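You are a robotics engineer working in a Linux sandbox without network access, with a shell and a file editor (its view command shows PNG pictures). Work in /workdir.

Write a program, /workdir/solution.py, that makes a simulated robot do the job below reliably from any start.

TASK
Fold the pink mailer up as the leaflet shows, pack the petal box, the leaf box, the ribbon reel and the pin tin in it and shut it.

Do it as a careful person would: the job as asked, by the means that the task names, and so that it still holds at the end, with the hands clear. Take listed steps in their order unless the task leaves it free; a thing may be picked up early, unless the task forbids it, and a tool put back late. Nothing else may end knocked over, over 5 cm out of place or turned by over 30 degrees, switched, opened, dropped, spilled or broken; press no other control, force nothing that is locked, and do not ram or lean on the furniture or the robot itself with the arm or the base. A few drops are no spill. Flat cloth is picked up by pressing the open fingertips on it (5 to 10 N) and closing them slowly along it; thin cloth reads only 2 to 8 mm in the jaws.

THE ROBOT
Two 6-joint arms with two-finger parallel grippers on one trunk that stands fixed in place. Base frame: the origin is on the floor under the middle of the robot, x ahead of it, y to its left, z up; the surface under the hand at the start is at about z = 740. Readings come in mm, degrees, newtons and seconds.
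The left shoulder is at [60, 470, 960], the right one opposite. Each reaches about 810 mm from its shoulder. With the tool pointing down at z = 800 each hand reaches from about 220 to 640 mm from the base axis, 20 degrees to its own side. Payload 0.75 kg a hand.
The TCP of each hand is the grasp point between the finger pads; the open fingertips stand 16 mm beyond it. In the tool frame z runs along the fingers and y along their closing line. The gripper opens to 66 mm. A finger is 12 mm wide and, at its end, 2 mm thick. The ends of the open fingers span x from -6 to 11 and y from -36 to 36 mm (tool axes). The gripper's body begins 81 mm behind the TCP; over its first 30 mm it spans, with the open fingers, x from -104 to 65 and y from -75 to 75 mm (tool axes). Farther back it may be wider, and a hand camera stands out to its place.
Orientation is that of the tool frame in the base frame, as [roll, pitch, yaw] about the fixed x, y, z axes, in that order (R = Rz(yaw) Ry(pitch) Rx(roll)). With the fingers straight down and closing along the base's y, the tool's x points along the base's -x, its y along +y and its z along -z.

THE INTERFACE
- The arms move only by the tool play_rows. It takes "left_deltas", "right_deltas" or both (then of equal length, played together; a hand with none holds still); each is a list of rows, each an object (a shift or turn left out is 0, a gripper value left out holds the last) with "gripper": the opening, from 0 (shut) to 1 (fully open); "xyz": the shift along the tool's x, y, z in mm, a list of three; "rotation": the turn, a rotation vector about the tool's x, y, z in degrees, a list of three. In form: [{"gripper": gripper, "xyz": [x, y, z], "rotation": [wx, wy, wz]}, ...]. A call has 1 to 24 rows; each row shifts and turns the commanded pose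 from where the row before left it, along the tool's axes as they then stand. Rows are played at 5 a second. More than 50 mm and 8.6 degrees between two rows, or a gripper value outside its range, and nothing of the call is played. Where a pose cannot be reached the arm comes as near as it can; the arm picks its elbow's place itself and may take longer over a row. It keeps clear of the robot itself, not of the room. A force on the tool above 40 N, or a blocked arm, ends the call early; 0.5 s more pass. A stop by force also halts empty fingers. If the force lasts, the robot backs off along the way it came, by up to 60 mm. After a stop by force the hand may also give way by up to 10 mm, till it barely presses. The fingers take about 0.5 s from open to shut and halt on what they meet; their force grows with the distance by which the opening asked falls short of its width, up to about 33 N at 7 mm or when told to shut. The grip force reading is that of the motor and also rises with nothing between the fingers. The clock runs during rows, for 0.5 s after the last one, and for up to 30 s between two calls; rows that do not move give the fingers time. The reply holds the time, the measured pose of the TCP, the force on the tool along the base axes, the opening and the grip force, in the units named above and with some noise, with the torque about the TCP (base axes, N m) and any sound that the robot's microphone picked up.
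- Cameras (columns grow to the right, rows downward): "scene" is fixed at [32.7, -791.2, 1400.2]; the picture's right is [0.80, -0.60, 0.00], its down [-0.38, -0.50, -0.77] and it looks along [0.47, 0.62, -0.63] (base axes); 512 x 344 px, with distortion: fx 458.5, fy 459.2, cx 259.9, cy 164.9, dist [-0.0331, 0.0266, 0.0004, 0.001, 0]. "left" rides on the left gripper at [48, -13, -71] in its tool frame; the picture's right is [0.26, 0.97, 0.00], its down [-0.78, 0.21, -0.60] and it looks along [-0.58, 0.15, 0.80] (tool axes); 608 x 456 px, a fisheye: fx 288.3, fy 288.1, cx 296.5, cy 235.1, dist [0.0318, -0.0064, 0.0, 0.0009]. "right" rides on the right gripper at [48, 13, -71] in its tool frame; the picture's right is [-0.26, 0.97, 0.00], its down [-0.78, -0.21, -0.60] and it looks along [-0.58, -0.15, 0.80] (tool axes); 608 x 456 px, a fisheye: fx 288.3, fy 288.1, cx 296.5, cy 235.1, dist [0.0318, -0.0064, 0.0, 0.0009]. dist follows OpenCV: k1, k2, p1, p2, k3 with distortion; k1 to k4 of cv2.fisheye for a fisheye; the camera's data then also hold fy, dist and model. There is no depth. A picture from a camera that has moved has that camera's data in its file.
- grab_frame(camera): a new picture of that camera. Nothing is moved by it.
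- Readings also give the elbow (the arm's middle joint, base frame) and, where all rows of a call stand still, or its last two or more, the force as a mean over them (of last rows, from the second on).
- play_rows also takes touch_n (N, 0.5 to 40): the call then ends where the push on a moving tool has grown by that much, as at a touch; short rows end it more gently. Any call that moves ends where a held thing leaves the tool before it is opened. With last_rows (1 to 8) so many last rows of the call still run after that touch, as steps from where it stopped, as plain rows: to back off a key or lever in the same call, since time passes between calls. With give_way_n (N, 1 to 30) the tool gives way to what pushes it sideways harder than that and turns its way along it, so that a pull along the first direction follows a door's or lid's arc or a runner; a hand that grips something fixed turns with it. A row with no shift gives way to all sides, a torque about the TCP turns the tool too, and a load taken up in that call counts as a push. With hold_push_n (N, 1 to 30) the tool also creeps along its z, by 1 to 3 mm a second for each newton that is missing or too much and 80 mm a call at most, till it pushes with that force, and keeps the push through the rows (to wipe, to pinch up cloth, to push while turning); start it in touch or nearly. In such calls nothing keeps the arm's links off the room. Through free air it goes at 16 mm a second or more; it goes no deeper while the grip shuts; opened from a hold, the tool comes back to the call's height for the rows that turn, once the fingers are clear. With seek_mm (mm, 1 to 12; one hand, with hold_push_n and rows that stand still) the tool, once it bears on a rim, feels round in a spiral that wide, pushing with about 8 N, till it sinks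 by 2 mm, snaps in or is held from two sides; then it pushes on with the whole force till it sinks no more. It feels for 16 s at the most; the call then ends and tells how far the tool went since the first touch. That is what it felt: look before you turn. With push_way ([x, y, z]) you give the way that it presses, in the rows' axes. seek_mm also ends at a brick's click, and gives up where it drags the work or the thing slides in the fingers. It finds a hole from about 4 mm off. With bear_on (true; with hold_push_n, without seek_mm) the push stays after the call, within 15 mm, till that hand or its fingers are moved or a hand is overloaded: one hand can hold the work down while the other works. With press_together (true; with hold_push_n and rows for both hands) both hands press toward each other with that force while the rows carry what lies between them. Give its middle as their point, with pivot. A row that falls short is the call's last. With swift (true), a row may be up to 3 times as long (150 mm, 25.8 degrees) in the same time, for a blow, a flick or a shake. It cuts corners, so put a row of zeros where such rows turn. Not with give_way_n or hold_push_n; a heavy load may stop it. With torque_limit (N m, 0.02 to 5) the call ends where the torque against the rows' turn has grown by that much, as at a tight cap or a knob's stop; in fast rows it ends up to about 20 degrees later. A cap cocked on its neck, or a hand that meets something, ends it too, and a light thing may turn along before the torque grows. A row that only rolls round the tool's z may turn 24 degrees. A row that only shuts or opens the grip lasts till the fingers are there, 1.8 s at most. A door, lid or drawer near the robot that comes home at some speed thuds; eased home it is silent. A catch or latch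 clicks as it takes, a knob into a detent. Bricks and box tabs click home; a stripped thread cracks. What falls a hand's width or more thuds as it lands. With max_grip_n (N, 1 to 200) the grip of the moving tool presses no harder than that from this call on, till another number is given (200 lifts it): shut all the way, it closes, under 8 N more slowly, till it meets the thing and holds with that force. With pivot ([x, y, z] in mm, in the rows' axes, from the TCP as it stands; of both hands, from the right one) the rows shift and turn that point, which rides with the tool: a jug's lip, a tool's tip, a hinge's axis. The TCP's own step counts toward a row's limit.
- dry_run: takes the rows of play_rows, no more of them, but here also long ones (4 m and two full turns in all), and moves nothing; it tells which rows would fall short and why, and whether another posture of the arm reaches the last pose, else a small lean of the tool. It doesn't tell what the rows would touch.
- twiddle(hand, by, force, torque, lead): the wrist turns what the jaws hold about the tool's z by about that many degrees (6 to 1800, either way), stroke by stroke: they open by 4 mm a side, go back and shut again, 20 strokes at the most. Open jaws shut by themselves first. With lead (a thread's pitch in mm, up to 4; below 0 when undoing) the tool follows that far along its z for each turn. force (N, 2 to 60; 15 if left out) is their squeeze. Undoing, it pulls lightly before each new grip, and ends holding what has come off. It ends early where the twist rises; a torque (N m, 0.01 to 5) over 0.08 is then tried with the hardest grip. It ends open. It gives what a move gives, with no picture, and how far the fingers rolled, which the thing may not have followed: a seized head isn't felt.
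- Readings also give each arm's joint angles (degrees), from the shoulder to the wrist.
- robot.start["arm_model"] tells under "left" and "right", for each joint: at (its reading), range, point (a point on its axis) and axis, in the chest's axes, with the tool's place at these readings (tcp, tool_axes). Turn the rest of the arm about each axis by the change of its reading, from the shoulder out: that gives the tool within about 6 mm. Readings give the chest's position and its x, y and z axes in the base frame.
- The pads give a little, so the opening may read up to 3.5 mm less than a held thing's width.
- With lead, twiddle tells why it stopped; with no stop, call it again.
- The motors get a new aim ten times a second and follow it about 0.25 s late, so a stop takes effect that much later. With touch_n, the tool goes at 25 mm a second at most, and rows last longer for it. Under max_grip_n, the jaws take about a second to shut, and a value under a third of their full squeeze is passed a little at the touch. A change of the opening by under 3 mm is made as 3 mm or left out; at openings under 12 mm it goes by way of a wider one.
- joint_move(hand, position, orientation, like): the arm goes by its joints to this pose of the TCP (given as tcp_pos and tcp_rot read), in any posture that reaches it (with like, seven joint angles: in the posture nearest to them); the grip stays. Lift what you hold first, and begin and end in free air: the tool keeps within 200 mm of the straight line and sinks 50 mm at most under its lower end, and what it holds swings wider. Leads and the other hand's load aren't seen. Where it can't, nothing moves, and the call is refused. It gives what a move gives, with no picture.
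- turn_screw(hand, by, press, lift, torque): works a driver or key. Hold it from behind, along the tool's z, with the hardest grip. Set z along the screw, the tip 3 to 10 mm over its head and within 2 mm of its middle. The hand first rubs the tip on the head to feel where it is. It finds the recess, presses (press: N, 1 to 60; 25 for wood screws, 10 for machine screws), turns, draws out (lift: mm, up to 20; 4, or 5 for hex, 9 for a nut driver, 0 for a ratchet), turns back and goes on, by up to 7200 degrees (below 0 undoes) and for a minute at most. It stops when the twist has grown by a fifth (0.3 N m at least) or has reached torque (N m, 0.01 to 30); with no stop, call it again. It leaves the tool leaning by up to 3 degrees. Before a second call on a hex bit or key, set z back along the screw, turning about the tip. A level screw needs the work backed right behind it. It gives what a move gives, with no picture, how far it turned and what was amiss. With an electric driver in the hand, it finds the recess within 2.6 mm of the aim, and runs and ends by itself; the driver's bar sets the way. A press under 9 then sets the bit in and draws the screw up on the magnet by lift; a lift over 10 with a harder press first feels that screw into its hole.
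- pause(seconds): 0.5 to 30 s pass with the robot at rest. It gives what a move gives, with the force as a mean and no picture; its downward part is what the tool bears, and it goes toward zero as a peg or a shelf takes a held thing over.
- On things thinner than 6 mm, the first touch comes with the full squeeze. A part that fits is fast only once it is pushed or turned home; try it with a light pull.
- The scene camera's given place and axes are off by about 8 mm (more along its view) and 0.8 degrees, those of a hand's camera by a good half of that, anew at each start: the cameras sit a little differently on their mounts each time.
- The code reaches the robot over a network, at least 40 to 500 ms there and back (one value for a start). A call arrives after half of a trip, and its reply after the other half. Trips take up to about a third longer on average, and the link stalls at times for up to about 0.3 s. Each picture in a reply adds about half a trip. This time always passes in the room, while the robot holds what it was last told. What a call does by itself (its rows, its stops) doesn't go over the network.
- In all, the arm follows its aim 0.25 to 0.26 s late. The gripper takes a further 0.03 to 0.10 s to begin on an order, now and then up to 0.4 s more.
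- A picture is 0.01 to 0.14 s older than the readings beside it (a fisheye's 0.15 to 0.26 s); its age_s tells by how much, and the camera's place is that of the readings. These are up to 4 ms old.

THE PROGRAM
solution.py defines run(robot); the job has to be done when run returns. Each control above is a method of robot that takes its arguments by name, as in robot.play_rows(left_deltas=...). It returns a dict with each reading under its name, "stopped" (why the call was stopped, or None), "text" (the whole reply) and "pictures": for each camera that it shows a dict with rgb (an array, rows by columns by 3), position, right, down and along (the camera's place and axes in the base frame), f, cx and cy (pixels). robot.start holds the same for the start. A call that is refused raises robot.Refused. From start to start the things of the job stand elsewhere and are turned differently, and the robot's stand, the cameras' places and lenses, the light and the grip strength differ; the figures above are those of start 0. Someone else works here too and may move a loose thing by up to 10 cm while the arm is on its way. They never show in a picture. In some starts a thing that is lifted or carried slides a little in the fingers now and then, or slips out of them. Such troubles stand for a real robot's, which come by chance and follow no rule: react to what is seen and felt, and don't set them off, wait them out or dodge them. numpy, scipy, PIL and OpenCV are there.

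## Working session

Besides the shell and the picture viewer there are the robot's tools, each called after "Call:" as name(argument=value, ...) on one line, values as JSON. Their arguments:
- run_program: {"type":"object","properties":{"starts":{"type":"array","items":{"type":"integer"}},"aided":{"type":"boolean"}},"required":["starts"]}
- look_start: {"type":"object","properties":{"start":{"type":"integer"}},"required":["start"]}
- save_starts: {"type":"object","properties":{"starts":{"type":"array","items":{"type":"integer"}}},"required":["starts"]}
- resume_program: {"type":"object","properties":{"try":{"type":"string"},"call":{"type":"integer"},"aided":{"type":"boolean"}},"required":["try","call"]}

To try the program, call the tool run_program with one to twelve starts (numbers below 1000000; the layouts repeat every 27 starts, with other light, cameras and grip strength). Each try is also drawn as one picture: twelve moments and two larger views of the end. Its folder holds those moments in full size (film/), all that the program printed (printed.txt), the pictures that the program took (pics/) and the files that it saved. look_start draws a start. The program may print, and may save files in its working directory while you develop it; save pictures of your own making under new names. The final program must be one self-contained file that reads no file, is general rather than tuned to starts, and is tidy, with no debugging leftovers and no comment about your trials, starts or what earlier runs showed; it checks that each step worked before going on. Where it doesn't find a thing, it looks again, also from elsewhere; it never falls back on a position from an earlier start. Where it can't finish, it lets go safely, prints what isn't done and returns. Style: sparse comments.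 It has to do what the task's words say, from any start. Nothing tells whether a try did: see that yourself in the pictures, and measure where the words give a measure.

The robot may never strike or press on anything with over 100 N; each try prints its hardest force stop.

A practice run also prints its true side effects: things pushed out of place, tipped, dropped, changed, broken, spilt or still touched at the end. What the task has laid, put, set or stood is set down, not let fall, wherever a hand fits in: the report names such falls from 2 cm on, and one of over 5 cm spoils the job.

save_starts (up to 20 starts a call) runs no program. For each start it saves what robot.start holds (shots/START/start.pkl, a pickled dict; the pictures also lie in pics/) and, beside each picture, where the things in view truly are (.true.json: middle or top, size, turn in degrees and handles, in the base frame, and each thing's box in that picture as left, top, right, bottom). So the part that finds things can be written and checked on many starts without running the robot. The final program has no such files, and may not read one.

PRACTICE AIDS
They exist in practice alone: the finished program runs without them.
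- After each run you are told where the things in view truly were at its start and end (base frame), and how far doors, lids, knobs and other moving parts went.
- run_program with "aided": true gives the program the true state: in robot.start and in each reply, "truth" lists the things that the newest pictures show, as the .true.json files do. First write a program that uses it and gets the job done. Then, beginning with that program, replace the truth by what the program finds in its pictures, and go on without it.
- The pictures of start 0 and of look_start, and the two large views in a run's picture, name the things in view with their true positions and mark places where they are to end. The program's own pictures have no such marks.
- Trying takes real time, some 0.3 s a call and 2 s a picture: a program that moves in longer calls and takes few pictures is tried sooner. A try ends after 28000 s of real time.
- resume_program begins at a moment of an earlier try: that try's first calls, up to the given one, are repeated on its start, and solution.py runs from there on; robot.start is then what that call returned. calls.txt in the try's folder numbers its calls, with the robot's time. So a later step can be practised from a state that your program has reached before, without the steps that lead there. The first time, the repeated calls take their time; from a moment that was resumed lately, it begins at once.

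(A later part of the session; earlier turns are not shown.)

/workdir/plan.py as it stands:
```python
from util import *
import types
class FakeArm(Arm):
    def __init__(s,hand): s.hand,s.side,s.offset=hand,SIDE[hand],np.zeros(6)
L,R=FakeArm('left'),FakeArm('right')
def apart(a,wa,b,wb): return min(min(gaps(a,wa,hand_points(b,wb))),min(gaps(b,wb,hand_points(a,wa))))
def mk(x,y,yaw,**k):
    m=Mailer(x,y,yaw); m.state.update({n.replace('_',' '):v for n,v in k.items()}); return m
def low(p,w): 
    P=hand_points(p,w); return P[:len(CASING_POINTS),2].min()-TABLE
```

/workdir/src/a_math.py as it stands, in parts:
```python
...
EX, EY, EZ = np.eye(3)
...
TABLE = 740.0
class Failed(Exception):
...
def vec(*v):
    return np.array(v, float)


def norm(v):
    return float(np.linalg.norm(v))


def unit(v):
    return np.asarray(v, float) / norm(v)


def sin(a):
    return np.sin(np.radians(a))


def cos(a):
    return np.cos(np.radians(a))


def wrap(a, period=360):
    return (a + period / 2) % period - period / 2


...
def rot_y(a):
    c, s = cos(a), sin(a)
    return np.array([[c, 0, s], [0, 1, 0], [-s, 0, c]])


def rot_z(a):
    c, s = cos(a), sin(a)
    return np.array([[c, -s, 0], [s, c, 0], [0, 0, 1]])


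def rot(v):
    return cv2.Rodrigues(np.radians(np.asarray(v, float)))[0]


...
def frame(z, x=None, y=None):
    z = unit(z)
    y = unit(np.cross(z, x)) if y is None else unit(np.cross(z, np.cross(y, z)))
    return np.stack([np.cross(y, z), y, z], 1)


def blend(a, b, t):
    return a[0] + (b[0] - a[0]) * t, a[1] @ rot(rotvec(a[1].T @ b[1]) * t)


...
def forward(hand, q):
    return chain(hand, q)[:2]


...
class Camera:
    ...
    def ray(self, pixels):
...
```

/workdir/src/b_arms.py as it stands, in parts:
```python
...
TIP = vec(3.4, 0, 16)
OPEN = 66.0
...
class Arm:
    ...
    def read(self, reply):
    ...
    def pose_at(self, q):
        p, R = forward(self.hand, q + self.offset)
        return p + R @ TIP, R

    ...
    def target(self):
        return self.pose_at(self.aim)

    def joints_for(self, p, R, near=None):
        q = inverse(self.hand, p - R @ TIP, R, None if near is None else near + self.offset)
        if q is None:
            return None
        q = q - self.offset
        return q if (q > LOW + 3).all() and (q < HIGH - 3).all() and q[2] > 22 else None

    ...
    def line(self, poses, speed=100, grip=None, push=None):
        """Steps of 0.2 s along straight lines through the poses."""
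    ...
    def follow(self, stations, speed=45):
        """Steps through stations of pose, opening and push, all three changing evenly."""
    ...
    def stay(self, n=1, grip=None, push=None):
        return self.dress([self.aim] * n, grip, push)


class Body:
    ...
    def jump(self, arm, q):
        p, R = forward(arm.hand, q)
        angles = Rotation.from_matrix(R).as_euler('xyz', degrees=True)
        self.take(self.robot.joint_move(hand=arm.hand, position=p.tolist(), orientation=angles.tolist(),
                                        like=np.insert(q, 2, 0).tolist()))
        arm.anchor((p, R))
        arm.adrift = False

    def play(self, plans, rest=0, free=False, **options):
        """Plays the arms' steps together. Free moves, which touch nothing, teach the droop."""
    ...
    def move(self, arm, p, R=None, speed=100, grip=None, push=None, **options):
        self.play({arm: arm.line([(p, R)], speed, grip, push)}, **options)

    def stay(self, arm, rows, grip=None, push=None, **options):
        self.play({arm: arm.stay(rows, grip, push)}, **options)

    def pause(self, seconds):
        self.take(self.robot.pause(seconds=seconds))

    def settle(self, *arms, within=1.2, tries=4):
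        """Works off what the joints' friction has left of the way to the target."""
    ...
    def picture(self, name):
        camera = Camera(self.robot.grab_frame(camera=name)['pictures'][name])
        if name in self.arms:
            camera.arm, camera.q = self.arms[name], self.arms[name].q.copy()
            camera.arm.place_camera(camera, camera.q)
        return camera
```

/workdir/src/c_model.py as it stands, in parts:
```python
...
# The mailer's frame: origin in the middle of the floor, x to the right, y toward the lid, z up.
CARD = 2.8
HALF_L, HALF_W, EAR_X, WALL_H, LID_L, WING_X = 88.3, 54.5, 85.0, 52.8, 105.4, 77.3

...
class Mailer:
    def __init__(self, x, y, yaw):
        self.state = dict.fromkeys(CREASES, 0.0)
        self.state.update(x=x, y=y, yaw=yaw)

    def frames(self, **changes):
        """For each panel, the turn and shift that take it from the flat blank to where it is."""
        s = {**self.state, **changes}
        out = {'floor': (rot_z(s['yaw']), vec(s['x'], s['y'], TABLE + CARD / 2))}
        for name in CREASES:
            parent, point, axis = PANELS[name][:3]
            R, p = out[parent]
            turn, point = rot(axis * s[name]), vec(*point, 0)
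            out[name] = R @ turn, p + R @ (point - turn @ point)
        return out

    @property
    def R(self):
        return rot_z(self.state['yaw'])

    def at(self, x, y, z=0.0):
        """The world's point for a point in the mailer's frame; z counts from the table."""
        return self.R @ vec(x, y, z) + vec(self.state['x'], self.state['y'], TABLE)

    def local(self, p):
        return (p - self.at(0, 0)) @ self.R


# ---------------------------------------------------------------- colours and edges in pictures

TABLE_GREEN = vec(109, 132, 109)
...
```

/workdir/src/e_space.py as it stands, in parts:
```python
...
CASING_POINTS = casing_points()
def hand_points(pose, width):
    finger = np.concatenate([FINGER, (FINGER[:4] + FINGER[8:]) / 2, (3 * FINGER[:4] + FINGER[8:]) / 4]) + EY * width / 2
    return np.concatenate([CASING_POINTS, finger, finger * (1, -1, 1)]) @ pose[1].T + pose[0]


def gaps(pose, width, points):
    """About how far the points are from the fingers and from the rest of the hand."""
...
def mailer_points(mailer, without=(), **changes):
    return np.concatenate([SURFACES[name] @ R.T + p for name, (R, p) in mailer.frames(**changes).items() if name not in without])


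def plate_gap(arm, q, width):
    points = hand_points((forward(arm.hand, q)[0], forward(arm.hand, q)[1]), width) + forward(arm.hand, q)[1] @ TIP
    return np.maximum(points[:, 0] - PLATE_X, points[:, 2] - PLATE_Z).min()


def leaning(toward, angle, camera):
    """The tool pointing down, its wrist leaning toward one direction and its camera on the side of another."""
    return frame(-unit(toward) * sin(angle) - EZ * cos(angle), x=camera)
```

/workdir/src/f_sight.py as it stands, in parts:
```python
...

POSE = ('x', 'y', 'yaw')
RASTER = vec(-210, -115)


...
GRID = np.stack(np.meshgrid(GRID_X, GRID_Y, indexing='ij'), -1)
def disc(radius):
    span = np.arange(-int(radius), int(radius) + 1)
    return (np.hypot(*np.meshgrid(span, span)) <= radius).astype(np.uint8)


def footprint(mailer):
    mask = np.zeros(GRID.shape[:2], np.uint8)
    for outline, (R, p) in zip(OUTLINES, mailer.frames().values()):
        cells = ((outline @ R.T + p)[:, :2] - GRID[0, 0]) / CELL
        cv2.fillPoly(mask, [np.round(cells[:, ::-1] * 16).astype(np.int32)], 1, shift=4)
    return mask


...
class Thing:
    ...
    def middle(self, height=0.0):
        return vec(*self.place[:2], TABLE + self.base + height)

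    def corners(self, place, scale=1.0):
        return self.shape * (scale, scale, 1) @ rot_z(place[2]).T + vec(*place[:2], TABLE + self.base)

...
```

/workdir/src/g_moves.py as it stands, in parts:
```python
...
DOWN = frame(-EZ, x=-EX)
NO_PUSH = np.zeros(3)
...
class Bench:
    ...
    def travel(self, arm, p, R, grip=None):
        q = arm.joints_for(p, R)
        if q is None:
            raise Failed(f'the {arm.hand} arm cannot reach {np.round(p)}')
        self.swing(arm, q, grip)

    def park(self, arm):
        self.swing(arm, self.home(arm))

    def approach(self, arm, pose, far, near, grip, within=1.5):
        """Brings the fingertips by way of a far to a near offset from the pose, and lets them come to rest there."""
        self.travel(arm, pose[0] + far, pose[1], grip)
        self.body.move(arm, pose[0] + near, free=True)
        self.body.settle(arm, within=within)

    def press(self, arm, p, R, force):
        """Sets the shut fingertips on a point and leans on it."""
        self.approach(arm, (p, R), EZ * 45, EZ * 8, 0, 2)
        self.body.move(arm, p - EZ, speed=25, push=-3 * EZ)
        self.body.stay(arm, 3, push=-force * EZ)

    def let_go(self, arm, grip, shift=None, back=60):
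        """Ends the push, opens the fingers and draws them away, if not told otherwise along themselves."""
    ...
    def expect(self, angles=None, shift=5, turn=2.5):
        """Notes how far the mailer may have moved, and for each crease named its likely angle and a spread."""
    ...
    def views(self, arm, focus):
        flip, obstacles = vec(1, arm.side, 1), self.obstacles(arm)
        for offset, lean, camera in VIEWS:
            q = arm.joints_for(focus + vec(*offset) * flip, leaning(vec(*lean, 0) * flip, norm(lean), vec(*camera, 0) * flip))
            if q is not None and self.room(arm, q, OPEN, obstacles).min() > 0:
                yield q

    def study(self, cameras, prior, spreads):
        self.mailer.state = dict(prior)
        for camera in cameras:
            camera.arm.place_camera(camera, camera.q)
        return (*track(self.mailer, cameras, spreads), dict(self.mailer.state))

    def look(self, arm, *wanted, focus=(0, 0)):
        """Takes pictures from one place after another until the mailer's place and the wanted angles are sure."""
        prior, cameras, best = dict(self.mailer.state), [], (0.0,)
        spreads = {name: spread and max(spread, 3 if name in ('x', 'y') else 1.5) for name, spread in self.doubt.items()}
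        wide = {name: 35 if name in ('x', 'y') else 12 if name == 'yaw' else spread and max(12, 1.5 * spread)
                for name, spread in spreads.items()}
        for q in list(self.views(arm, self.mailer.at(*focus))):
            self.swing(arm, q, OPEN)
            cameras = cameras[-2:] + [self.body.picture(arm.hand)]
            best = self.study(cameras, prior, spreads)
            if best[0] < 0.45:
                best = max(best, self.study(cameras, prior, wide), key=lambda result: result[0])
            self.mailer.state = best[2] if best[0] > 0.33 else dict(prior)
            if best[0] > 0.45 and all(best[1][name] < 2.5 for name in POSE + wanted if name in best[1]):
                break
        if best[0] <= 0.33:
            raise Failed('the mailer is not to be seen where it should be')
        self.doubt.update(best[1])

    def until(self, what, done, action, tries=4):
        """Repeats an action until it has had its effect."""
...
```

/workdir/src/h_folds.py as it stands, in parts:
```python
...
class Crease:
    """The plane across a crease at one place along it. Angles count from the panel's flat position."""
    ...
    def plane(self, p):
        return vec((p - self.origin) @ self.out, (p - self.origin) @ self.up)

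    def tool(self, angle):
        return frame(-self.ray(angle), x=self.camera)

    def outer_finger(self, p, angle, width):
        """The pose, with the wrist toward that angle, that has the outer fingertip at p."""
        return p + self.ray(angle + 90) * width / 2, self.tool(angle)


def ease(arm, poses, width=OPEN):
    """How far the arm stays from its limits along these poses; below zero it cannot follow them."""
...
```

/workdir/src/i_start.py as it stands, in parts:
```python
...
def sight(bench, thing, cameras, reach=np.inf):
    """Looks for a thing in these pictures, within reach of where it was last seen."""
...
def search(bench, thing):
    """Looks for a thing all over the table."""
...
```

```bash
cd /workdir; cat > src/j_things.py <<'E'


# ---------------------------------------------------------------- handling the things

GRASP_Z, CARRY_Z, GENTLE = 5.0, 34.0, 8
BOX_STATION = vec(365, 0, -90)


def grips(bench, arm, thing):
    """Tool turns with which the arm can take the thing, the most upright and comfortable first."""
    near = [other.points() for other in bench.things if other is not thing and other.base < 1]
    near = np.concatenate(near + [np.zeros((0, 3))])
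    obstacles, p = bench.obstacles(arm), thing.middle(GRASP_Z)
    for lean in (0, 10, 20, 30, 40):
        found = []
        for yaw in range(0, 360, 20) if thing.round else thing.place[2] + vec(0, 180):
            for R in (frame(-EZ, x=rot_z(yaw)[:, 0]) @ rot_y(tilt) for tilt in {lean, -lean}):
                comfort = ease(arm, [(p + EZ * z, R) for z in (0, 45, 90)])
                if comfort < 0:
                    continue
                q = arm.joints_for(p, R)
                room = bench.room(arm, q, OPEN, obstacles)[[0, 4]].min() + 7
                room = min(room, gaps((p, R), OPEN, near)[0], hand_points((p, R), OPEN)[:len(CASING_POINTS), 2].min() - TABLE - 25)
                if room > 0:
                    found.append((min(comfort, 15) + 2 * min(room, 12) - abs(q[5] + 90) / 20, R))
        if found:
            return max(found, key=lambda f: f[0])[1]
    return None


def hover(bench, arm, thing, R):
    """Comes down over the thing in stages, looking at each. Gives the tool's turn, or None if the thing has gone."""
    body = bench.body
    for height in (90, 30, 30, 30):
        place = thing.place
        if height > 50:
            bench.travel(arm, thing.middle(GRASP_Z + height), R, OPEN)
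        else:
            body.move(arm, thing.middle(GRASP_Z + height), R, free=True, rest=1)
            body.settle(arm)
        if not sight(bench, thing, [body.picture(arm.hand)], 130):
            return None
        turn = 0 if thing.round else wrap(thing.place[2] - place[2], 180)
        moved = norm((thing.place - place)[:2])
        if moved > 25 or abs(turn) > 15:
            return None
        R = rot_z(turn) @ R
        if height < 50 and moved < 8:
            return R
    return None


def holds(arm, thing):
    return -6 < arm.width - thing.width < 4


def pick(bench, thing):
    """Takes the thing up, a little above the table. Gives the arm that holds it."""
    body = bench.body
    for attempt in range(8):
        if attempt in (3, 6) or thing.place is None:
            search(bench, thing)
        for arm in sorted(bench.arms, key=lambda arm: -arm.side * thing.place[1]):
            bench.park(bench.other(arm))
            R = grips(bench, arm, thing)
            if R is not None:
                break
        R = None if R is None else hover(bench, arm, thing, R)
        if R is None:
            continue
        p = thing.middle(GRASP_Z)
        body.move(arm, p + EZ * 20, R, speed=60, free=True)
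        body.settle(arm)
        body.move(arm, p, speed=40)
        body.stay(arm, 5, grip=0, max_grip_n=GENTLE)
        if holds(arm, thing):
            body.move(arm, p + EZ * (CARRY_Z - GRASP_Z), speed=50)
            if holds(arm, thing):
                return arm
        bench.let_go(arm, OPEN, EZ * 60)
    raise Failed(f'the {thing.name} could not be picked up')


def low_way(arm, p, R):
    """Poses straight across to p, the wrist turning the way that its joints allow."""
    goal, start = arm.joints_for(p, R), arm.target()[0]
    if goal is None:
        raise Failed(f'the {arm.hand} arm cannot reach {np.round(p)}')
    return [(start + (p - start) * t, arm.pose_at(arm.aim + (goal - arm.aim) * t)[1]) for t in np.linspace(0, 1, 9)[1:]]


def set_down(bench, arm, thing, p, opening):
    """Lowers the thing till it stands, with the fingertips at p, and lets go. Tells whether it was still held."""
    body = bench.body
    body.move(arm, p + EZ * 9, speed=50, free=True)
    body.settle(arm)
    held = holds(arm, thing)
    if held:
        body.move(arm, p - EZ, speed=20, push=-2 * EZ, rest=1)
    body.stay(arm, 4, grip=min(OPEN, thing.width + opening), max_grip_n=200)
    body.stay(arm, 1, push=NO_PUSH)
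    body.move(arm, vec(*p[:2], TABLE + 75), speed=50)
    return held


def work_area(bench):
    """The cells of the table that the mailer and the low hands will pass over."""
    station = flat_station(bench)
    mask = np.any([footprint(Mailer(*place)) for place in slide(bench.mailer.place, station)], 0)
    for place in (station, BOX_STATION):
        mask |= np.linalg.norm(GRID - place[:2], axis=-1) < 210
    for place, x, ys in ((station, 60, (0, 310)), (BOX_STATION, 260, (-45, 45))):
        local = (GRID - place[:2]) @ rot_z(place[2])[:2, :2]
        mask |= (np.abs(local[..., 0]) < x) & (local[..., 1] > ys[0]) & (local[..., 1] < ys[1])
    return mask


def out_of_the_way(bench, thing, area):
    arm = bench.left if thing.place[1] > 0 else bench.right
    upright = ease(arm, [(thing.middle(z), DOWN) for z in (GRASP_Z, 95)]) > 0
    return upright and np.linalg.norm(GRID[area] - thing.place[:2], axis=1).min() > thing.length / 2 + 25


def put_aside(bench, thing, area):
    arm = pick(bench, thing)
    start, R = arm.target()
    free = (cv2.erode(bench.table.open, disc(7), borderValue=0) > 0) & (cv2.dilate(area.astype(np.uint8), disc(7.5)) == 0)
    free &= GRID[..., 1] * arm.side > 0
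    for other in bench.things:
        free &= other is thing or np.linalg.norm(GRID - other.place[:2], axis=-1) > 100
    places = sorted(GRID[free], key=lambda p: norm(p - start[:2]) + 0.5 * norm(p - (340, 380 * arm.side)))
    for p in (vec(*place, TABLE + GRASP_Z) for place in places):
        if min(ease(arm, [(p + EZ * z, turn) for z in (0, 90)]) for turn in (R, DOWN)) > 8:
            bench.body.play({arm: arm.line(low_way(arm, vec(*p[:2], start[2]), R), 80)}, free=True)
            break
    else:
        p = vec(*start[:2], TABLE + GRASP_Z)
    if set_down(bench, arm, thing, p, 20):
        thing.place = vec(*p[:2], thing.place[2])
    else:
        search(bench, thing)


def clear_table(bench):
    area = work_area(bench)
    for thing in sorted(bench.things, key=lambda thing: -abs(thing.place[1])):
        bench.until(f'put the {thing.name} aside', lambda: out_of_the_way(bench, thing, area), lambda: put_aside(bench, thing, area))


def packed(bench, thing):
    if thing.place is None or thing.base < 1:
        return False
    x, y, _ = bench.mailer.local(thing.corners(thing.place)).T
    return np.abs(x).max() < 69 and y.min() > -48 and y.max() < 55


def put_in(bench, thing, below):
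    """Stands a box on the mailer's floor, on the side that it comes from, or a round thing on a box."""
    body, mailer = bench.body, bench.mailer
    arm = pick(bench, thing)
    x = mailer.local(below.middle())[0] if below else -arm.side * (47 - 0.75 * thing.width / 2)
    base = CARD + (below.height if below else 0)
    R, over = frame(-EZ, x=mailer.R[:, 1]), CARD + WALL_H + 7 + GRASP_Z
    body.play({arm: arm.line(low_way(arm, mailer.at(-arm.side * 215, 3, CARRY_Z), R), 90)}, free=True)
    if holds(arm, thing):
        body.play({arm: arm.line([(mailer.at(u, 3, z), R) for u, z in ((-arm.side * 175, CARRY_Z), (-arm.side * 145, over))], 70)}, free=True)
        body.play({arm: arm.line([(mailer.at(x, 3, over), R)], 70)}, free=True)
        body.settle(arm, within=2)
    if holds(arm, thing):
        set_down(bench, arm, thing, mailer.at(x, 3, base + GRASP_Z), 7)
    body.move(arm, arm.target()[0] + EZ * 45, grip=OPEN, rest=2, max_grip_n=200)
    thing.place, thing.base = vec(*mailer.at(x, 3)[:2], 0), base
    seen = sight(bench, thing, [body.picture(arm.hand)], 50)
    bench.expect(shift=3, turn=2)
    bench.look(arm)
    if not seen:
        thing.base = 0.0
        search(bench, thing)


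def pack(bench):
    petals, leaves, reel, tin = bench.things
    for thing, below in ((petals, None), (leaves, None), (reel, petals), (tin, leaves)):
        bench.until(f'pack the {thing.name}', lambda: packed(bench, thing), lambda: put_in(bench, thing, below))
E
cat > src/k_walls.py <<'E'


# ---------------------------------------------------------------- raising the front and back walls

PADS = [(x * s, y) for s in (1, -1) for x, y in ((110, -80), (110, 80), (118, 0), (55, 165))] + [(0, 185), (0, -80)]


def flat_station(bench):
    """Where the blank lies best for its long walls: across the robot, the front wall toward one arm."""
    s = 1 if abs(wrap(bench.mailer.state['yaw'] + 165)) < abs(wrap(bench.mailer.state['yaw'] + 15)) else -1
    return vec(np.clip(bench.table.edge + 170, 315, 380), 50 * s, -90 - 75 * s)


def slide(start, goal, count=13):
    """Places from start to goal, keeping toward the robot for as long as may be."""
    way = vec(*(goal - start)[:2], wrap(goal[2] - start[2]))
    return [start + way * (t * t if way[0] > 0 else t * (2 - t), t, t) for t in np.linspace(0, 1, count)]


def near(mailer, goal, shift, turn):
    return norm((mailer.place - goal)[:2]) < shift and abs(wrap(mailer.place[2] - goal[2])) < turn


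def drag(bench, goal, force=8):
    """Slides the flat blank with a fingertip of each hand pressed on it."""
    body, mailer, places = bench.body, bench.mailer, slide(bench.mailer.place, goal)
    turns = {arm: leaning(EY * arm.side, 25, -EX) for arm in bench.arms}
    for count in (13, 9, 6, 4):
        ways = {pad: np.array([Mailer(*place).at(*pad, 2) for place in places[:count]]) for pad in PADS}
        left, right = ({pad: way for pad, way in ways.items() if way[:, 0].min() > bench.table.edge + 25
                        and ease(arm, [(way[0] + EZ * 45, turns[arm])] + [(p, turns[arm]) for p in way], 0) > 0}.values()
                       for arm in bench.arms)
        apart, *pair = max((((a - b)[:, 1].min() + 0.3 * norm(a[0] - b[0]), a, b) for a in left for b in right
                            if (a - b)[:, 1].min() > 90), key=lambda option: option[0], default=(0,))
        if apart:
            break
    else:
        raise Failed('the blank is out of reach')
    plans = {}
    for arm in bench.arms:
        bench.park(arm)
    for arm, way in zip(bench.arms, pair):
        bench.press(arm, way[0] + EZ, turns[arm], force)
        plans[arm] = [(arm.joints_for(a + (b - a) * t, turns[arm], arm.aim), 0, force * (0.3 * (b - a) / max(norm(b - a), 3) - EZ))
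                      for a, b in zip(way, way[1:]) for t in (0.33, 0.67, 1)]
    body.play(plans, rest=1)
    mailer.state.update(zip(POSE, places[count - 1]))
    bench.expect(shift=12, turn=5)
    for arm in bench.arms:
        bench.let_go(arm, 0, EZ * 50)
    bench.park(bench.right)
    bench.look(bench.left)


def best_crease(bench, arm, name, alongs, poses):
    options = [Crease(bench.mailer, name, along, camera) for along in alongs for camera in (1, -1)]
    return max(options, key=lambda crease: ease(arm, poses(crease)))


def pry(bench, arm, name, depth):
    """Lifts the edge of a flat panel: one fingertip pins the card before the crease, the other rubs the edge up."""
    body, lean = bench.body, 27

    def rocked(crease, anchor, angle, width):
        return anchor + crease.ray(angle - 90) * width / 2, crease.tool(angle)

    def poses(crease):
        return [rocked(crease, crease.at(0, depth + 4 - OPEN, -CARD / 2), angle, OPEN) for angle in (87, 100, 90 + lean)]

    crease = best_crease(bench, arm, name, (-30, 30), poses)
    p, R = poses(crease)[0]
    bench.park(bench.other(arm))
    bench.approach(arm, (p, R), EZ * 45, EZ * 6, OPEN, 1.2)
    body.move(arm, p - EZ * 2, speed=20, push=-3 * EZ)
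    body.play({arm: arm.stay(1, (OPEN + depth + 6) / 2) + arm.stay(2, depth + 6)})
    outward = np.sign(R[:, 1] @ crease.out)
    arm.lever = -outward * 20
    body.stay(arm, 3, push=-15 * EZ - 1.5 * crease.out)
    body.stay(arm, 6, grip=depth - 8, max_grip_n=10)
    arm.lever = -outward * arm.width / 2
    anchor = arm.target()[0] - crease.ray(-3) * arm.width / 2
    body.play({arm: [(arm.joints_for(*rocked(crease, anchor, angle, arm.width), arm.aim), arm.grip, arm.push)
                     for angle in np.linspace(87, 90 + lean, 24)[1:]]}, rest=10)
    body.stay(arm, 3, grip=OPEN, max_grip_n=200)
    bench.let_go(arm, OPEN, crease.ray(70) * 45)
    bench.expect({name: (5, 6)}, 8, 3)
    bench.look(arm, name, focus=bench.mailer.local(crease.origin)[:2] * 0.7)


def hook(bench, arm, crease, angle, depth, wrist, floor):
    """Brings the outer fingertip along the table under a panel's lifted edge. Gives its place."""
    edge, way = crease.at(angle, depth, CARD / 2), crease.ray(wrist - 5.6)
    tip = edge - way * (crease.plane(edge)[1] - floor) / way[2]
    bench.approach(arm, crease.outer_finger(tip, wrist, 30), edge - tip + crease.out * 15 + EZ * 35, crease.out * 10, 30, 1.2)
    return tip, way


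def raise_front(bench, arm):
    body, mailer, other, wrist = bench.body, bench.mailer, bench.other(arm), 52
    angle = mailer.state['front']
    if angle < 2.5:
        return pry(bench, arm, 'front', 53.2)

    def finger(crease, p):
        return crease.outer_finger(p, wrist, 30)

    def arc(start, end):
        return [finger(crease, crease.at(t, 41, CARD / 2)) for t in np.linspace(start, end, 2 + int(abs(end - start) / 12))[1:]]

    crease = best_crease(bench, arm, 'front', (-30, 30), lambda c: [finger(c, c.at(t, 43)) for t in (5, 90, 160)])
    bench.park(arm)
    bench.press(other, *mailer.hand_pose((0, 15, 3), (0, 42), (arm.side, 0)), 16)
    if angle < 22:
        tip, way = hook(bench, arm, crease, angle, 53.2, wrist, -0.5)
        under = norm(crease.at(angle, 53.2, CARD / 2) - tip)
        body.move(arm, *finger(crease, tip), speed=30, push=-2 * crease.out)
        body.play({arm: arm.line([finger(crease, crease.at(t, 53.2, CARD / 2) - way * k) for t, k in (
            (angle + 8, under + 1), (max(28, angle + 14), (under + 13) / 2), (42, 12))], 30, push=2 * crease.ray(120))})
        angle = 42
    else:
        angle -= 14
        bench.approach(arm, finger(crease, crease.at(angle, 41, CARD / 2)), crease.ray(wrist) * 50, NO_PUSH, 30, 2)
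    for top in (100, 130, 151):
        body.play({arm: arm.line(arc(angle, top), 50, push=crease.ray(top + 90) * min(0.06 * top, 8))}, rest=2)
        angle = top
    body.pause(12)
    body.play({arm: arm.line(arc(angle, 70), 50, push=NO_PUSH)})
    body.move(arm, arm.target()[0] + crease.ray(60) * 40)
    bench.expect({'front': (88, 30), 'left front ear': (-8, 12), 'right front ear': (-8, 12)})
    bench.let_go(other, 0, EZ * 45 + mailer.R[:, 1] * 20)
    bench.park(other)
    bench.look(arm, 'front')


def raise_back(bench, arm):
    """Slips a finger under the lid, pinches it and folds the back wall by it; the lid stays bent open."""
    body, mailer, other, wrist = bench.body, bench.mailer, bench.other(arm), 55
    angle, s = mailer.state['back'], other.side
    if angle < 30 and mailer.state['flap'] + angle < 2.5:
        return pry(bench, arm, 'flap', 47.8)

    def pinch(angle, lid):
        return crease.at(angle, WALL_H) + crease.ray(lid) * 69, crease.tool(lid)

    def arc(start, end):
        return [pinch(t, min(t, wrist)) for t in np.linspace(start, end, 2 + int(abs(end - start) / 10))[1:]]

    flap = best_crease(bench, arm, 'flap', (0,), lambda c: [c.outer_finger(c.at(t, 45), w, 30) for t, w in ((5, 60), (90, 100))])
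    crease = Crease(mailer, 'back', 0)
    crease.camera = flap.camera
    bench.park(arm)
    bench.press(other, *mailer.hand_pose((-45 * s, -12, 3), (-14 * s, -14), (s, 0)), 16)
    if angle < 30:
        tip, _ = hook(bench, arm, flap, mailer.state['flap'], 47.8, 60, 0.5)
        body.move(arm, tip - 2 * crease.out + flap.ray(150) * 15, speed=30)
        body.play({arm: arm.line([crease.outer_finger(crease.at(t, r, CARD / 2), w, 30) for t, r, w in (
            (6, 196, 52), (12, 190, 42), (18, 175, 36), (21, 150, 33), (22, 122, 32))], 50)})
        angle = 24
        body.move(arm, crease.at(angle, 122), crease.tool(30), speed=30, grip=0, rest=3)
    else:
        p, R = pinch(angle, angle + mailer.state['lid'])
        bench.approach(arm, (p, R), -R[:, 2] * 105, -R[:, 2] * 90, 55)
        body.move(arm, p, speed=50)
        body.stay(arm, 4, grip=0)
    if arm.width > 0.8:
        for top in (top for top in (55, 90, 130, 160) if top > angle):
            push = crease.ray(top + 90) * min(0.06 * top, 8) - 2 * crease.ray(top)
            body.play({arm: arm.line(arc(angle, top), 40, push=push)}, rest=2)
            angle = top
        body.pause(20)
        body.play({arm: arm.line(arc(angle, 90), 40, push=NO_PUSH)}, rest=1)
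        bench.expect({'back': (86, 15), 'lid': (-51, 15), 'left back ear': (-25, 15), 'right back ear': (-25, 15),
                      'left wing': (1, 3), 'right wing': (1, 3), 'flap': (None, 4), 'front': (None, 4)})
    else:
        bench.expect({name: (None, 8) for name in ('back', 'lid', 'flap')})
    bench.let_go(arm, 60, crease.ray(50) * 100)
    bench.let_go(other, 0, EZ * 70)
    bench.park(other)
    bench.look(arm, 'back', 'lid', focus=(0, 50))


def raise_walls(bench):
    mailer, station = bench.mailer, flat_station(bench)
    front = bench.left if station[1] > 0 else bench.right
    bench.until('turn the blank', lambda: near(mailer, station, 22, 8), lambda: drag(bench, station), 6)
    bench.until('lift the flap', lambda: mailer.state['flap'] >= 2.5, lambda: pry(bench, bench.other(front), 'flap', 47.8), 8)
    bench.until('raise the front wall', lambda: mailer.state['front'] > 72, lambda: raise_front(bench, front), 10)
    bench.until('raise the back wall', lambda: mailer.state['back'] > 68, lambda: raise_back(bench, bench.other(front)), 6)
    return front


# ---------------------------------------------------------------- the side walls

def hold_front(bench, arm):
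    """Pinches the front wall and carries the mailer by it to where both arms reach its sides."""
    body, mailer, s = bench.body, bench.mailer, arm.side

    def pinch(z, place):
        return Mailer(*place).hand_pose((-55 * s, -HALF_W - 1, z), (-28 * s, 0), (s, 0))

    p, R = pinch(22, mailer.place)
    p = p + mailer.R[:, 1] * 35 * sin(mailer.state['front'] - 90)
    bench.park(bench.other(arm))
    bench.approach(arm, (p, R), -R[:, 2] * 60, -R[:, 2] * 42, 35)
    body.move(arm, *pinch(22, mailer.place), speed=40)
    body.stay(arm, 4, grip=0)
    if arm.width < 0.8:
        raise Failed('the front wall was missed')
    if not near(mailer, BOX_STATION, 12, 5):
        body.play({arm: arm.line([pinch(40, place) for place in slide(mailer.place, BOX_STATION, 9)], 60)}, free=True)
        mailer.state.update(zip(POSE, BOX_STATION))
        body.settle(arm)
        body.move(arm, *pinch(22, mailer.place), speed=30, push=-3 * EZ)
    body.stay(arm, 3, push=-12 * EZ)
    bench.holder = arm
    bench.expect({'front': (90, 3), 'back': (None, 3), 'lid': (None, 3), arm.hand + ' front ear': (None, 10),
                  arm.hand + ' back ear': (None, 5)}, 8, 4)


def hold_side(bench, arm):
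    body = bench.body
    crease = side_crease(bench, arm)
    p = crease.origin - crease.out * 3 + EZ * 22
    bench.approach(arm, (p, crease.tool(90)), EZ * 55, EZ * 40, 36, 2)
    body.move(arm, p, speed=40)
    body.stay(arm, 4, grip=0)
    body.stay(arm, 3, push=-12 * EZ)
    if arm.width < 4:
        raise Failed('the side wall was missed')
    if bench.holder:
        bench.let_go(bench.holder, 30)
    bench.holder = arm
    bench.expect()


def side_crease(bench, arm):
    crease = Crease(bench.mailer, arm.hand + ' outer', 0)
    crease.camera = -bench.mailer.R[:, 1]
    return crease


def locked(bench, arm):
    outer, top, inner = (bench.mailer.state[arm.hand + part] for part in (' outer', ' top', ' inner'))
    return outer > 82 and top + inner > 160


def steady(bench, arm):
    """Has the other hand hold the mailer for this one."""
    other = bench.other(arm)
    if bench.holder is not other:
        (hold_side if locked(bench, other) else hold_front)(bench, other)
        bench.look(arm, 'back', arm.hand + ' back ear', arm.hand + ' front ear')


def fold_ear(bench, arm, end):
    steady(bench, arm)
    body, mailer, name = bench.body, bench.mailer, f'{arm.hand} {end} ear'
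    s, e, start = -arm.side, 1 if end == 'back' else -1, mailer.state[name] - 28

    def pose(t):
        lean = s * np.interp(t, (-30, 90, 170), (38, 22, 0)), -e * np.interp(t, (80, 170), (0, 22))
        return mailer.hand_pose((s * (EAR_X + 40 * cos(t)), e * (HALF_W - 40 * sin(t)), 13), lean, (-s, 0))

    def push(t):
        return mailer.R @ vec(-s * sin(t), -e * cos(t), 0) * np.clip(t / 60, 0.5, 2.6)

    p, R = pose(start)
    bench.approach(arm, (p, R), -R[:, 2] * 60, -R[:, 2] * 12, 0, 2)
    body.play({arm: arm.follow([(pose(t), 0, push(t)) for t in np.linspace(start, 160, 15)], 50)}, rest=2)
    body.pause(6)
    body.play({arm: arm.line([pose(t) for t in (145, 130, 120)], 50, push=NO_PUSH)})
    body.move(arm, arm.target()[0] + EZ * 60)
    bench.expect({name: (98, 30), 'back': (None, 7)})
    bench.look(arm, name, 'back')


def trim_back(bench, arm):
    """Brings the back wall upright by its ear."""
    steady(bench, arm)
    body, mailer, name = bench.body, bench.mailer, arm.hand + ' back ear'
    crease = Crease(mailer, 'back', -84 * arm.side)
    p = crease.at(mailer.state['back'], 28, -32)
    bench.approach(arm, (p, frame(-EZ, x=-mailer.R[:, 1])), EZ * 50, EZ * 30, 35)
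    body.move(arm, p, speed=40)
    body.stay(arm, 3, grip=0)
    body.move(arm, crease.at(92, 28, -32), speed=20, push=7 * crease.ray(230), rest=4)
    bench.let_go(arm, 25, EZ * 60)
    bench.expect({'back': (86, 6), name: (93, 6)})
    bench.look(arm, name, 'back')


def roll(bench, arm):
    """Raises the outer wall, rolls the inner one over the ears and clicks its tabs into the floor."""
    steady(bench, arm)
    body, mailer, holder, crease = bench.body, bench.mailer, bench.holder, side_crease(bench, arm)
    names = [arm.hand + part for part in (' outer', ' top', ' inner')]
    outer = mailer.state[names[0]]

    def fingers(which, u, z, wrist, width):
        return crease.origin + crease.out * u + EZ * z + which * crease.ray(wrist - 90) * width / 2, crease.tool(wrist)

    def go(which, stations, push):
        push = crease.out * push[0] + EZ * push[1]
        body.play({arm: arm.follow([(fingers(which, *station), station[3], push) for station in stations])}, rest=2)

    if outer < 15:
        bench.approach(arm, fingers(1, 130, 3, 48, 0), crease.out * 5 + EZ * 37, NO_PUSH, 0, 2)
        p, R = holder.target()
        body.stay(holder, 2, push=NO_PUSH)
        body.move(holder, p + EZ * 25, rot(crease.axis * 4) @ R, speed=40)
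        body.play({arm: arm.line([fingers(1, u, z, 48, 0) for u, z in ((92, 3), (90, 22))], 50)})
        body.move(holder, p, R, speed=30, push=-3 * EZ)
        body.stay(holder, 3, push=-12 * EZ)
    else:
        bench.approach(arm, fingers(1, 92 * cos(outer - 5), 92 * sin(outer - 5), 48, 0), crease.ray(48) * 30, NO_PUSH, 0, 3)
    go(1, [(92 * cos(t), 92 * sin(t), 48, 0) for t in (25, 40, 55, 70, 75) if t > outer - 5], (-1, 1))
    go(1, [(12, 89, 48, 0), (-8, 86, 48, 20)], (-2, 0))
    go(-1, [(25, 45, 48, 48)] * (outer >= 15) + [(3, 42, wrist, 48) for wrist in (48, 60, 75)] + [(3, 40, 90, 48)], (-1, -2))
    go(-1, [(2, 22, 90, 34), (2, 20, 90, 26)], (0, -2))
    go(-1, [(1.4, 20, 90, 18), (1.4, 20, 90, 11)], (0, 0))
    clicks = body.clicks
    body.stay(arm, 5, grip=0, push=-5 * EZ)
    p = arm.target()[0]
    body.move(arm, p - EZ, crease.tool(106), speed=30, rest=2)
    body.move(arm, p, crease.tool(90), speed=30, rest=2)
    thick = arm.width > 4
    bench.let_go(arm, 30)
    bench.expect({name: (90, 4 if thick and body.clicks > clicks else 40) for name in names})
    bench.expect({arm.hand + ear: (90, 3) for ear in (' front ear', ' back ear')})
    bench.look(arm, names[0])
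    for y in (0, -28, 28):
        if locked(bench, arm) and (y == 0 or body.clicks < clicks + 2):
            bench.press(arm, *mailer.hand_pose((-82 * arm.side, y, 56), (-10 * arm.side, 0), (arm.side, 0)), 17)
            bench.let_go(arm, 0, EZ * 40)


def build_sides(bench, first):
    state = bench.mailer.state
    for arm in (first, bench.other(first)):
        for end in ('back', 'front'):
            name = f'{arm.hand} {end} ear'
            bench.until(f'fold in the {name}', lambda: bench.mailer.state[name] > 82, lambda: fold_ear(bench, arm, end))
        bench.until('bring the back wall upright', lambda: bench.mailer.state['back'] > 82, lambda: trim_back(bench, arm))
        bench.until(f'lock the {arm.hand} wall', lambda: locked(bench, arm), lambda: roll(bench, arm))
    if bench.holder:
        arm = bench.holder
        bench.park(bench.other(arm))
        bench.let_go(arm, 30)
        bench.expect({'lid': (None, 4)}, 8, 4)
        bench.look(arm, 'lid')
E
python3 - <<'E'
p='/workdir/src/c_model.py'; s=open(p).read()
s=s.replace('''    @property
    def R(self):
''','''    @property
    def place(self):
        return vec(*(self.state[name] for name in POSE))

    @property
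    def R(self):
''')
s=s.replace('''        return (p - self.at(0, 0)) @ self.R
''','''        return (p - self.at(0, 0)) @ self.R

    def hand_pose(self, point, lean, camera):
        return self.at(*point), self.R @ leaning(lean, camera)
''')
s=s.replace("CARD = 2.8\n","POSE = ('x', 'y', 'yaw')\nCARD = 2.8\n")
open(p,'w').write(s)
p='/workdir/src/f_sight.py'; s=open(p).read()
s=s.replace("POSE = ('x', 'y', 'yaw')\n","")
open(p,'w').write(s)
p='/workdir/src/e_space.py'; s=open(p).read()
i=s.index("\n\ndef leaning"); s=s[:i]
s=s.replace("""    points = hand_points((forward(arm.hand, q)[0], forward(arm.hand, q)[1]), width) + forward(arm.hand, q)[1] @ TIP
""","""    p, R = forward(arm.hand, q)
    points = hand_points((p + R @ TIP, R), width)
""")
open(p,'w').write(s)
p='/workdir/src/a_math.py'; s=open(p).read()
s=s.replace('''def blend(a, b, t):''','''def leaning(lean, camera):
    """The tool pointing down, its wrist leaning by so many degrees toward x and y, its camera toward a side."""
    return frame(rot(vec(-lean[1], lean[0], 0)) @ -EZ, x=vec(*camera, 0))


def blend(a, b, t):''')
open(p,'w').write(s)
p='/workdir/src/g_moves.py'; s=open(p).read()
s=s.replace("leaning(vec(*lean, 0) * flip, norm(lean), vec(*camera, 0) * flip))","leaning(lean * flip[:2], camera * flip[:2]))")
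s=s.replace("        self.mailer.state = dict(prior)\n        for camera","        self.mailer.state.update(prior)\n        for camera")
s=s.replace("self.mailer.state = best[2] if best[0] > 0.33 else dict(prior)","self.mailer.state.update(best[2] if best[0] > 0.33 else prior)")
open(p,'w').write(s)
p='/workdir/src/k_walls.py'; s=open(p).read()
s=s.replace("leaning(EY * arm.side, 25, -EX)","leaning((0, 25 * arm.side), (-1, 0))")
s=s.replace("bench.mailer.state[name] > 82, lambda: fold","state[name] > 82, lambda: fold").replace("lambda: bench.mailer.state['back'] > 82","lambda: state['back'] > 82")
open(p,'w').write(s)
E
cat > t1.py <<'E'
from plan import *
def lidpose(m,a,lam,theta,x,d=34,lean=25,most=26):
    side=-a.side*m.R[:,0]*-1*-1
    side=-a.side*m.R[:,0]; c=Crease(m,'lid',x); Rf,pf=m.frames(lid=lam,flap=theta)['flap']
    A=Rf@vec(x,212.7+d,-1.6)+pf; tilt=np.clip(lam+theta/2-90,0,most); y=c.ray(tilt-90); n=c.ray(lam-90)
    w=(c.at(lam,0,1.6)-A)@n/(y@n); w=float(np.clip(w,44 if lam<35 else 20,OPEN))
    B=A+y*w; y=unit(A-B); n=np.cross(side,y); n*=np.sign(n[2]); z=-(n*cos(lean)+side*sin(lean)); xx=np.cross(y,z)
    return ((A+B)/2,frame(z,x=xx*np.sign(xx@side))),w
path=((7,61),(20,72),(32,90),(42,108),(50,114),(57,114),(63,114),(70,110),(85,95))
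res=[]
for x in (0,10,20,30):
  for lean in ((52,24),(45,32),(52,32),(45,40),(35,40),(30,48),(52,40),(60,24),(60,32)):
    for roll in (0,1,2,3):
      sc=[]
      for place in ((365,0,-90),(375,20,-100),(360,-15,-82)):
        m=mk(*place,front=90,back=90,lid=7,flap=61,left_wing=103,right_wing=103,left_outer=90,right_outer=90,left_top=90,right_top=90,left_inner=90,right_inner=90,left_back_ear=90,right_back_ear=90,left_front_ear=90,right_front_ear=90)
        w=vec(sin(lean[0])*cos(lean[1]),sin(lean[1]),cos(lean[0])*cos(lean[1])); Rr=frame(-m.R@w,y=m.R[:,1]); Rr=Rr if Rr[2,0]<0 else Rr*[-1,-1,1]
        Rr=Rr@rot_z(90*roll); pose=(m.at(x,59,36),Rr)
        g=[gaps(pose,0,mailer_points(m,without=('back',),lid=l)) for l in (0,7)]
        ap=min(apart(pose,0,*lidpose(m,L,l,t,min(x,12))) for l,t in path)
        sc.append((ease(R,[pose,(pose[0]-Rr[:,2]*30+m.R[:,1]*12,Rr)],0),min(a for a,b in g),min(b for a,b in g),ap,low(pose,0),hand_points(pose,0)[:,0].max(),min(ease(L,[lidpose(m,L,l,t,min(x,12))[0]]) for l,t in path)))
      sc=np.array(sc); r=np.r_[sc.min(0)[:5],sc[:,5].max(),sc[:,6].min()]
      if r[0]>-3 and r[3]>5 and r[4]>15: print(x,lean,roll,r)
E
python3 t1.py
```

```text
20 (52, 24) 0 [ -2.7   3.8   1.2  13.6  31.7 589.5  -6.1]
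30 (52, 24) 0 [ -1.7   3.6   7.8  20.2  31.7 590.9  -6.1]
30 (52, 24) 1 [ -2.9   1.7  12.9  40.9  20.6 617.5  -6.1]
```

```bash
cd /workdir; cat >> t1.py <<'E'
print('detail')
for place in ((350,0,-90),(365,0,-90),(375,20,-100),(360,-15,-82)):
    m=mk(*place,front=90,back=90,lid=7,flap=61)
    for x,lean in ((25,(52,24)),(25,(48,27))):
        w=vec(sin(lean[0])*cos(lean[1]),sin(lean[1]),cos(lean[0])*cos(lean[1])); Rr=frame(-m.R@w,y=m.R[:,1]); Rr=Rr if Rr[2,0]<0 else Rr*[-1,-1,1]
        print(place,x,lean,R.joints_for(m.at(x,59,36),Rr),R.joints_for(m.at(x,71,36)-Rr[:,2]*30,Rr))
    for l,t in ((7,61),(42,108),(70,110),(85,95)):
        (p,Rv),w=lidpose(m,L,l,t,12); q=L.joints_for(p,Rv); print('   vee',l,q,None if q is None else plate_gap(L,q,w), L.joints_for(p+EZ*40,Rv))
E
python3 t1.py
```

```text
20 (52, 24) 0 [ -2.7   3.8   1.2  13.6  31.7 589.5  -6.1]
30 (52, 24) 0 [ -1.7   3.6   7.8  20.2  31.7 590.9  -6.1]
30 (52, 24) 1 [ -2.9   1.7  12.9  40.9  20.6 617.5  -6.1]
detail
(350, 0, -90) 25 (52, 24) [  33.7   56.4   69.7   63.1   67.6 -101.7] [ 30.4  55.9  66.8  60.6  71.6 -99.9]
(350, 0, -90) 25 (48, 27) [ 34.3  58.4  63.7  57.8  71.6 -94.6] [ 31.1  58.5  59.6  55.6  76.2 -92.6]
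   vee 7 [ 50.7  33.9  68.8  18.3  58.8 -46.3] 122.73009069929208 [ 50.7  32.4  63.7  17.2  65.1 -44. ]
   vee 42 [ 57.   31.2  87.4  14.2  38.  -43.8] 66.49348468390286 [ 57.   27.9  84.7  12.6  43.8 -41.7]
   vee 70 [ 65.6  31.8  99.9 -37.7  17.8   2.8] 15.765527130938608 [ 65.6  27.1  98.8 -29.   22.7  -6.4]
   vee 85 [ 65.3  34.9  99.8 -43.9  15.4   9. ] 11.092101440907697 [ 65.3  29.9  99.3 -33.   19.8  -2.4]
(365, 0, -90) 25 (52, 24) [ 32.9  58.7  64.7  61.8  69.5 -99.5] [ 29.6  58.5  61.3  59.5  73.7 -97.6]
(365, 0, -90) 25 (48, 27) [ 33.4  61.   58.2  56.7  73.9 -92.4] [ 30.3  61.5  53.2  54.8  78.7 -90.3]
   vee 7 [ 49.4  36.   65.1  18.4  60.7 -47.1] 137.7300906992922 [ 49.4  34.7  59.7  17.4  67.1 -44.8]
   vee 42 [ 55.5  32.7  84.8  14.7  39.4 -45.4] 80.02368785465018 [ 55.5  29.4  82.1  13.2  45.2 -43.3]
   vee 70 [ 63.8  32.7  98.2 -34.   17.7  -2.4] 26.356479078127933 [ 63.8  28.1  97.1 -26.2  22.7 -10.7]
   vee 85 [ 63.5  35.8  98.1 -39.5  15.2   3.2] 26.09210144090784 [ 63.5  30.8  97.5 -29.6  19.8  -7.1]
(375, 20, -100) 25 (52, 24) [ 34.   54.9  72.8  68.4  59.4 -99.7] [ 30.4  53.4  72.2  65.7  62.9 -98.6]
(375, 20, -100) 25 (48, 27) [ 34.2  56.9  66.9  62.1  63.6 -91.7] [ 30.8  55.7  65.3  59.8  67.4 -90.5]
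   vee 7 [ 46.6  37.2  62.9  21.8  66.  -60. ] 146.57678050644768 [ 46.6  36.1  57.2  20.9  72.3 -57.3]
   vee 42 [ 51.4  31.7  86.6  22.1  42.7 -63.8] 90.41221192054695 [ 51.4  28.4  83.9  19.9  48.2 -60.8]
   vee 70 [ 58.4  29.8 103.9  -5.1  10.9 -42.8] 37.49694074009136 [ 58.4  24.9 102.8  -3.3  16.9 -44.6]
   vee 85 [ 58.2  33.  103.7  -5.9   7.9 -42.1] 39.86384635809884 [ 58.2  27.8 103.1  -3.5  13.6 -44.6]
(360, -15, -82) 25 (52, 24) [ 32.5  62.8  55.9  57.3  78.1 -99.1] [ 29.5  64.2  49.4  55.6  83.1 -96.3]
(360, -15, -82) 25 (48, 27) [ 33.2  65.6  48.5  53.   82.8 -92.5] None
   vee 7 [ 51.5  35.7  65.7  14.7  57.6 -36.1] 124.98126439311613 [ 51.5  34.3  60.3  13.8  64.1 -34.2]
   vee 42 [ 58.3  34.2  82.    7.6  38.8 -29.9] 68.49547464110734 [ 58.3  31.1  79.3   6.8  44.6 -28.8]
   vee 70 [ 67.1  36.   91.8 -39.9  25.5  11.7] 20.711979506001825 [ 67.1  31.6  90.7 -33.6  29.9   4.6]
   vee 85 [ 66.8  38.8  91.8 -43.8  23.2  15.8] 21.440990553436166 [ 66.8  34.1  91.3 -36.7  27.2   7.9]
```

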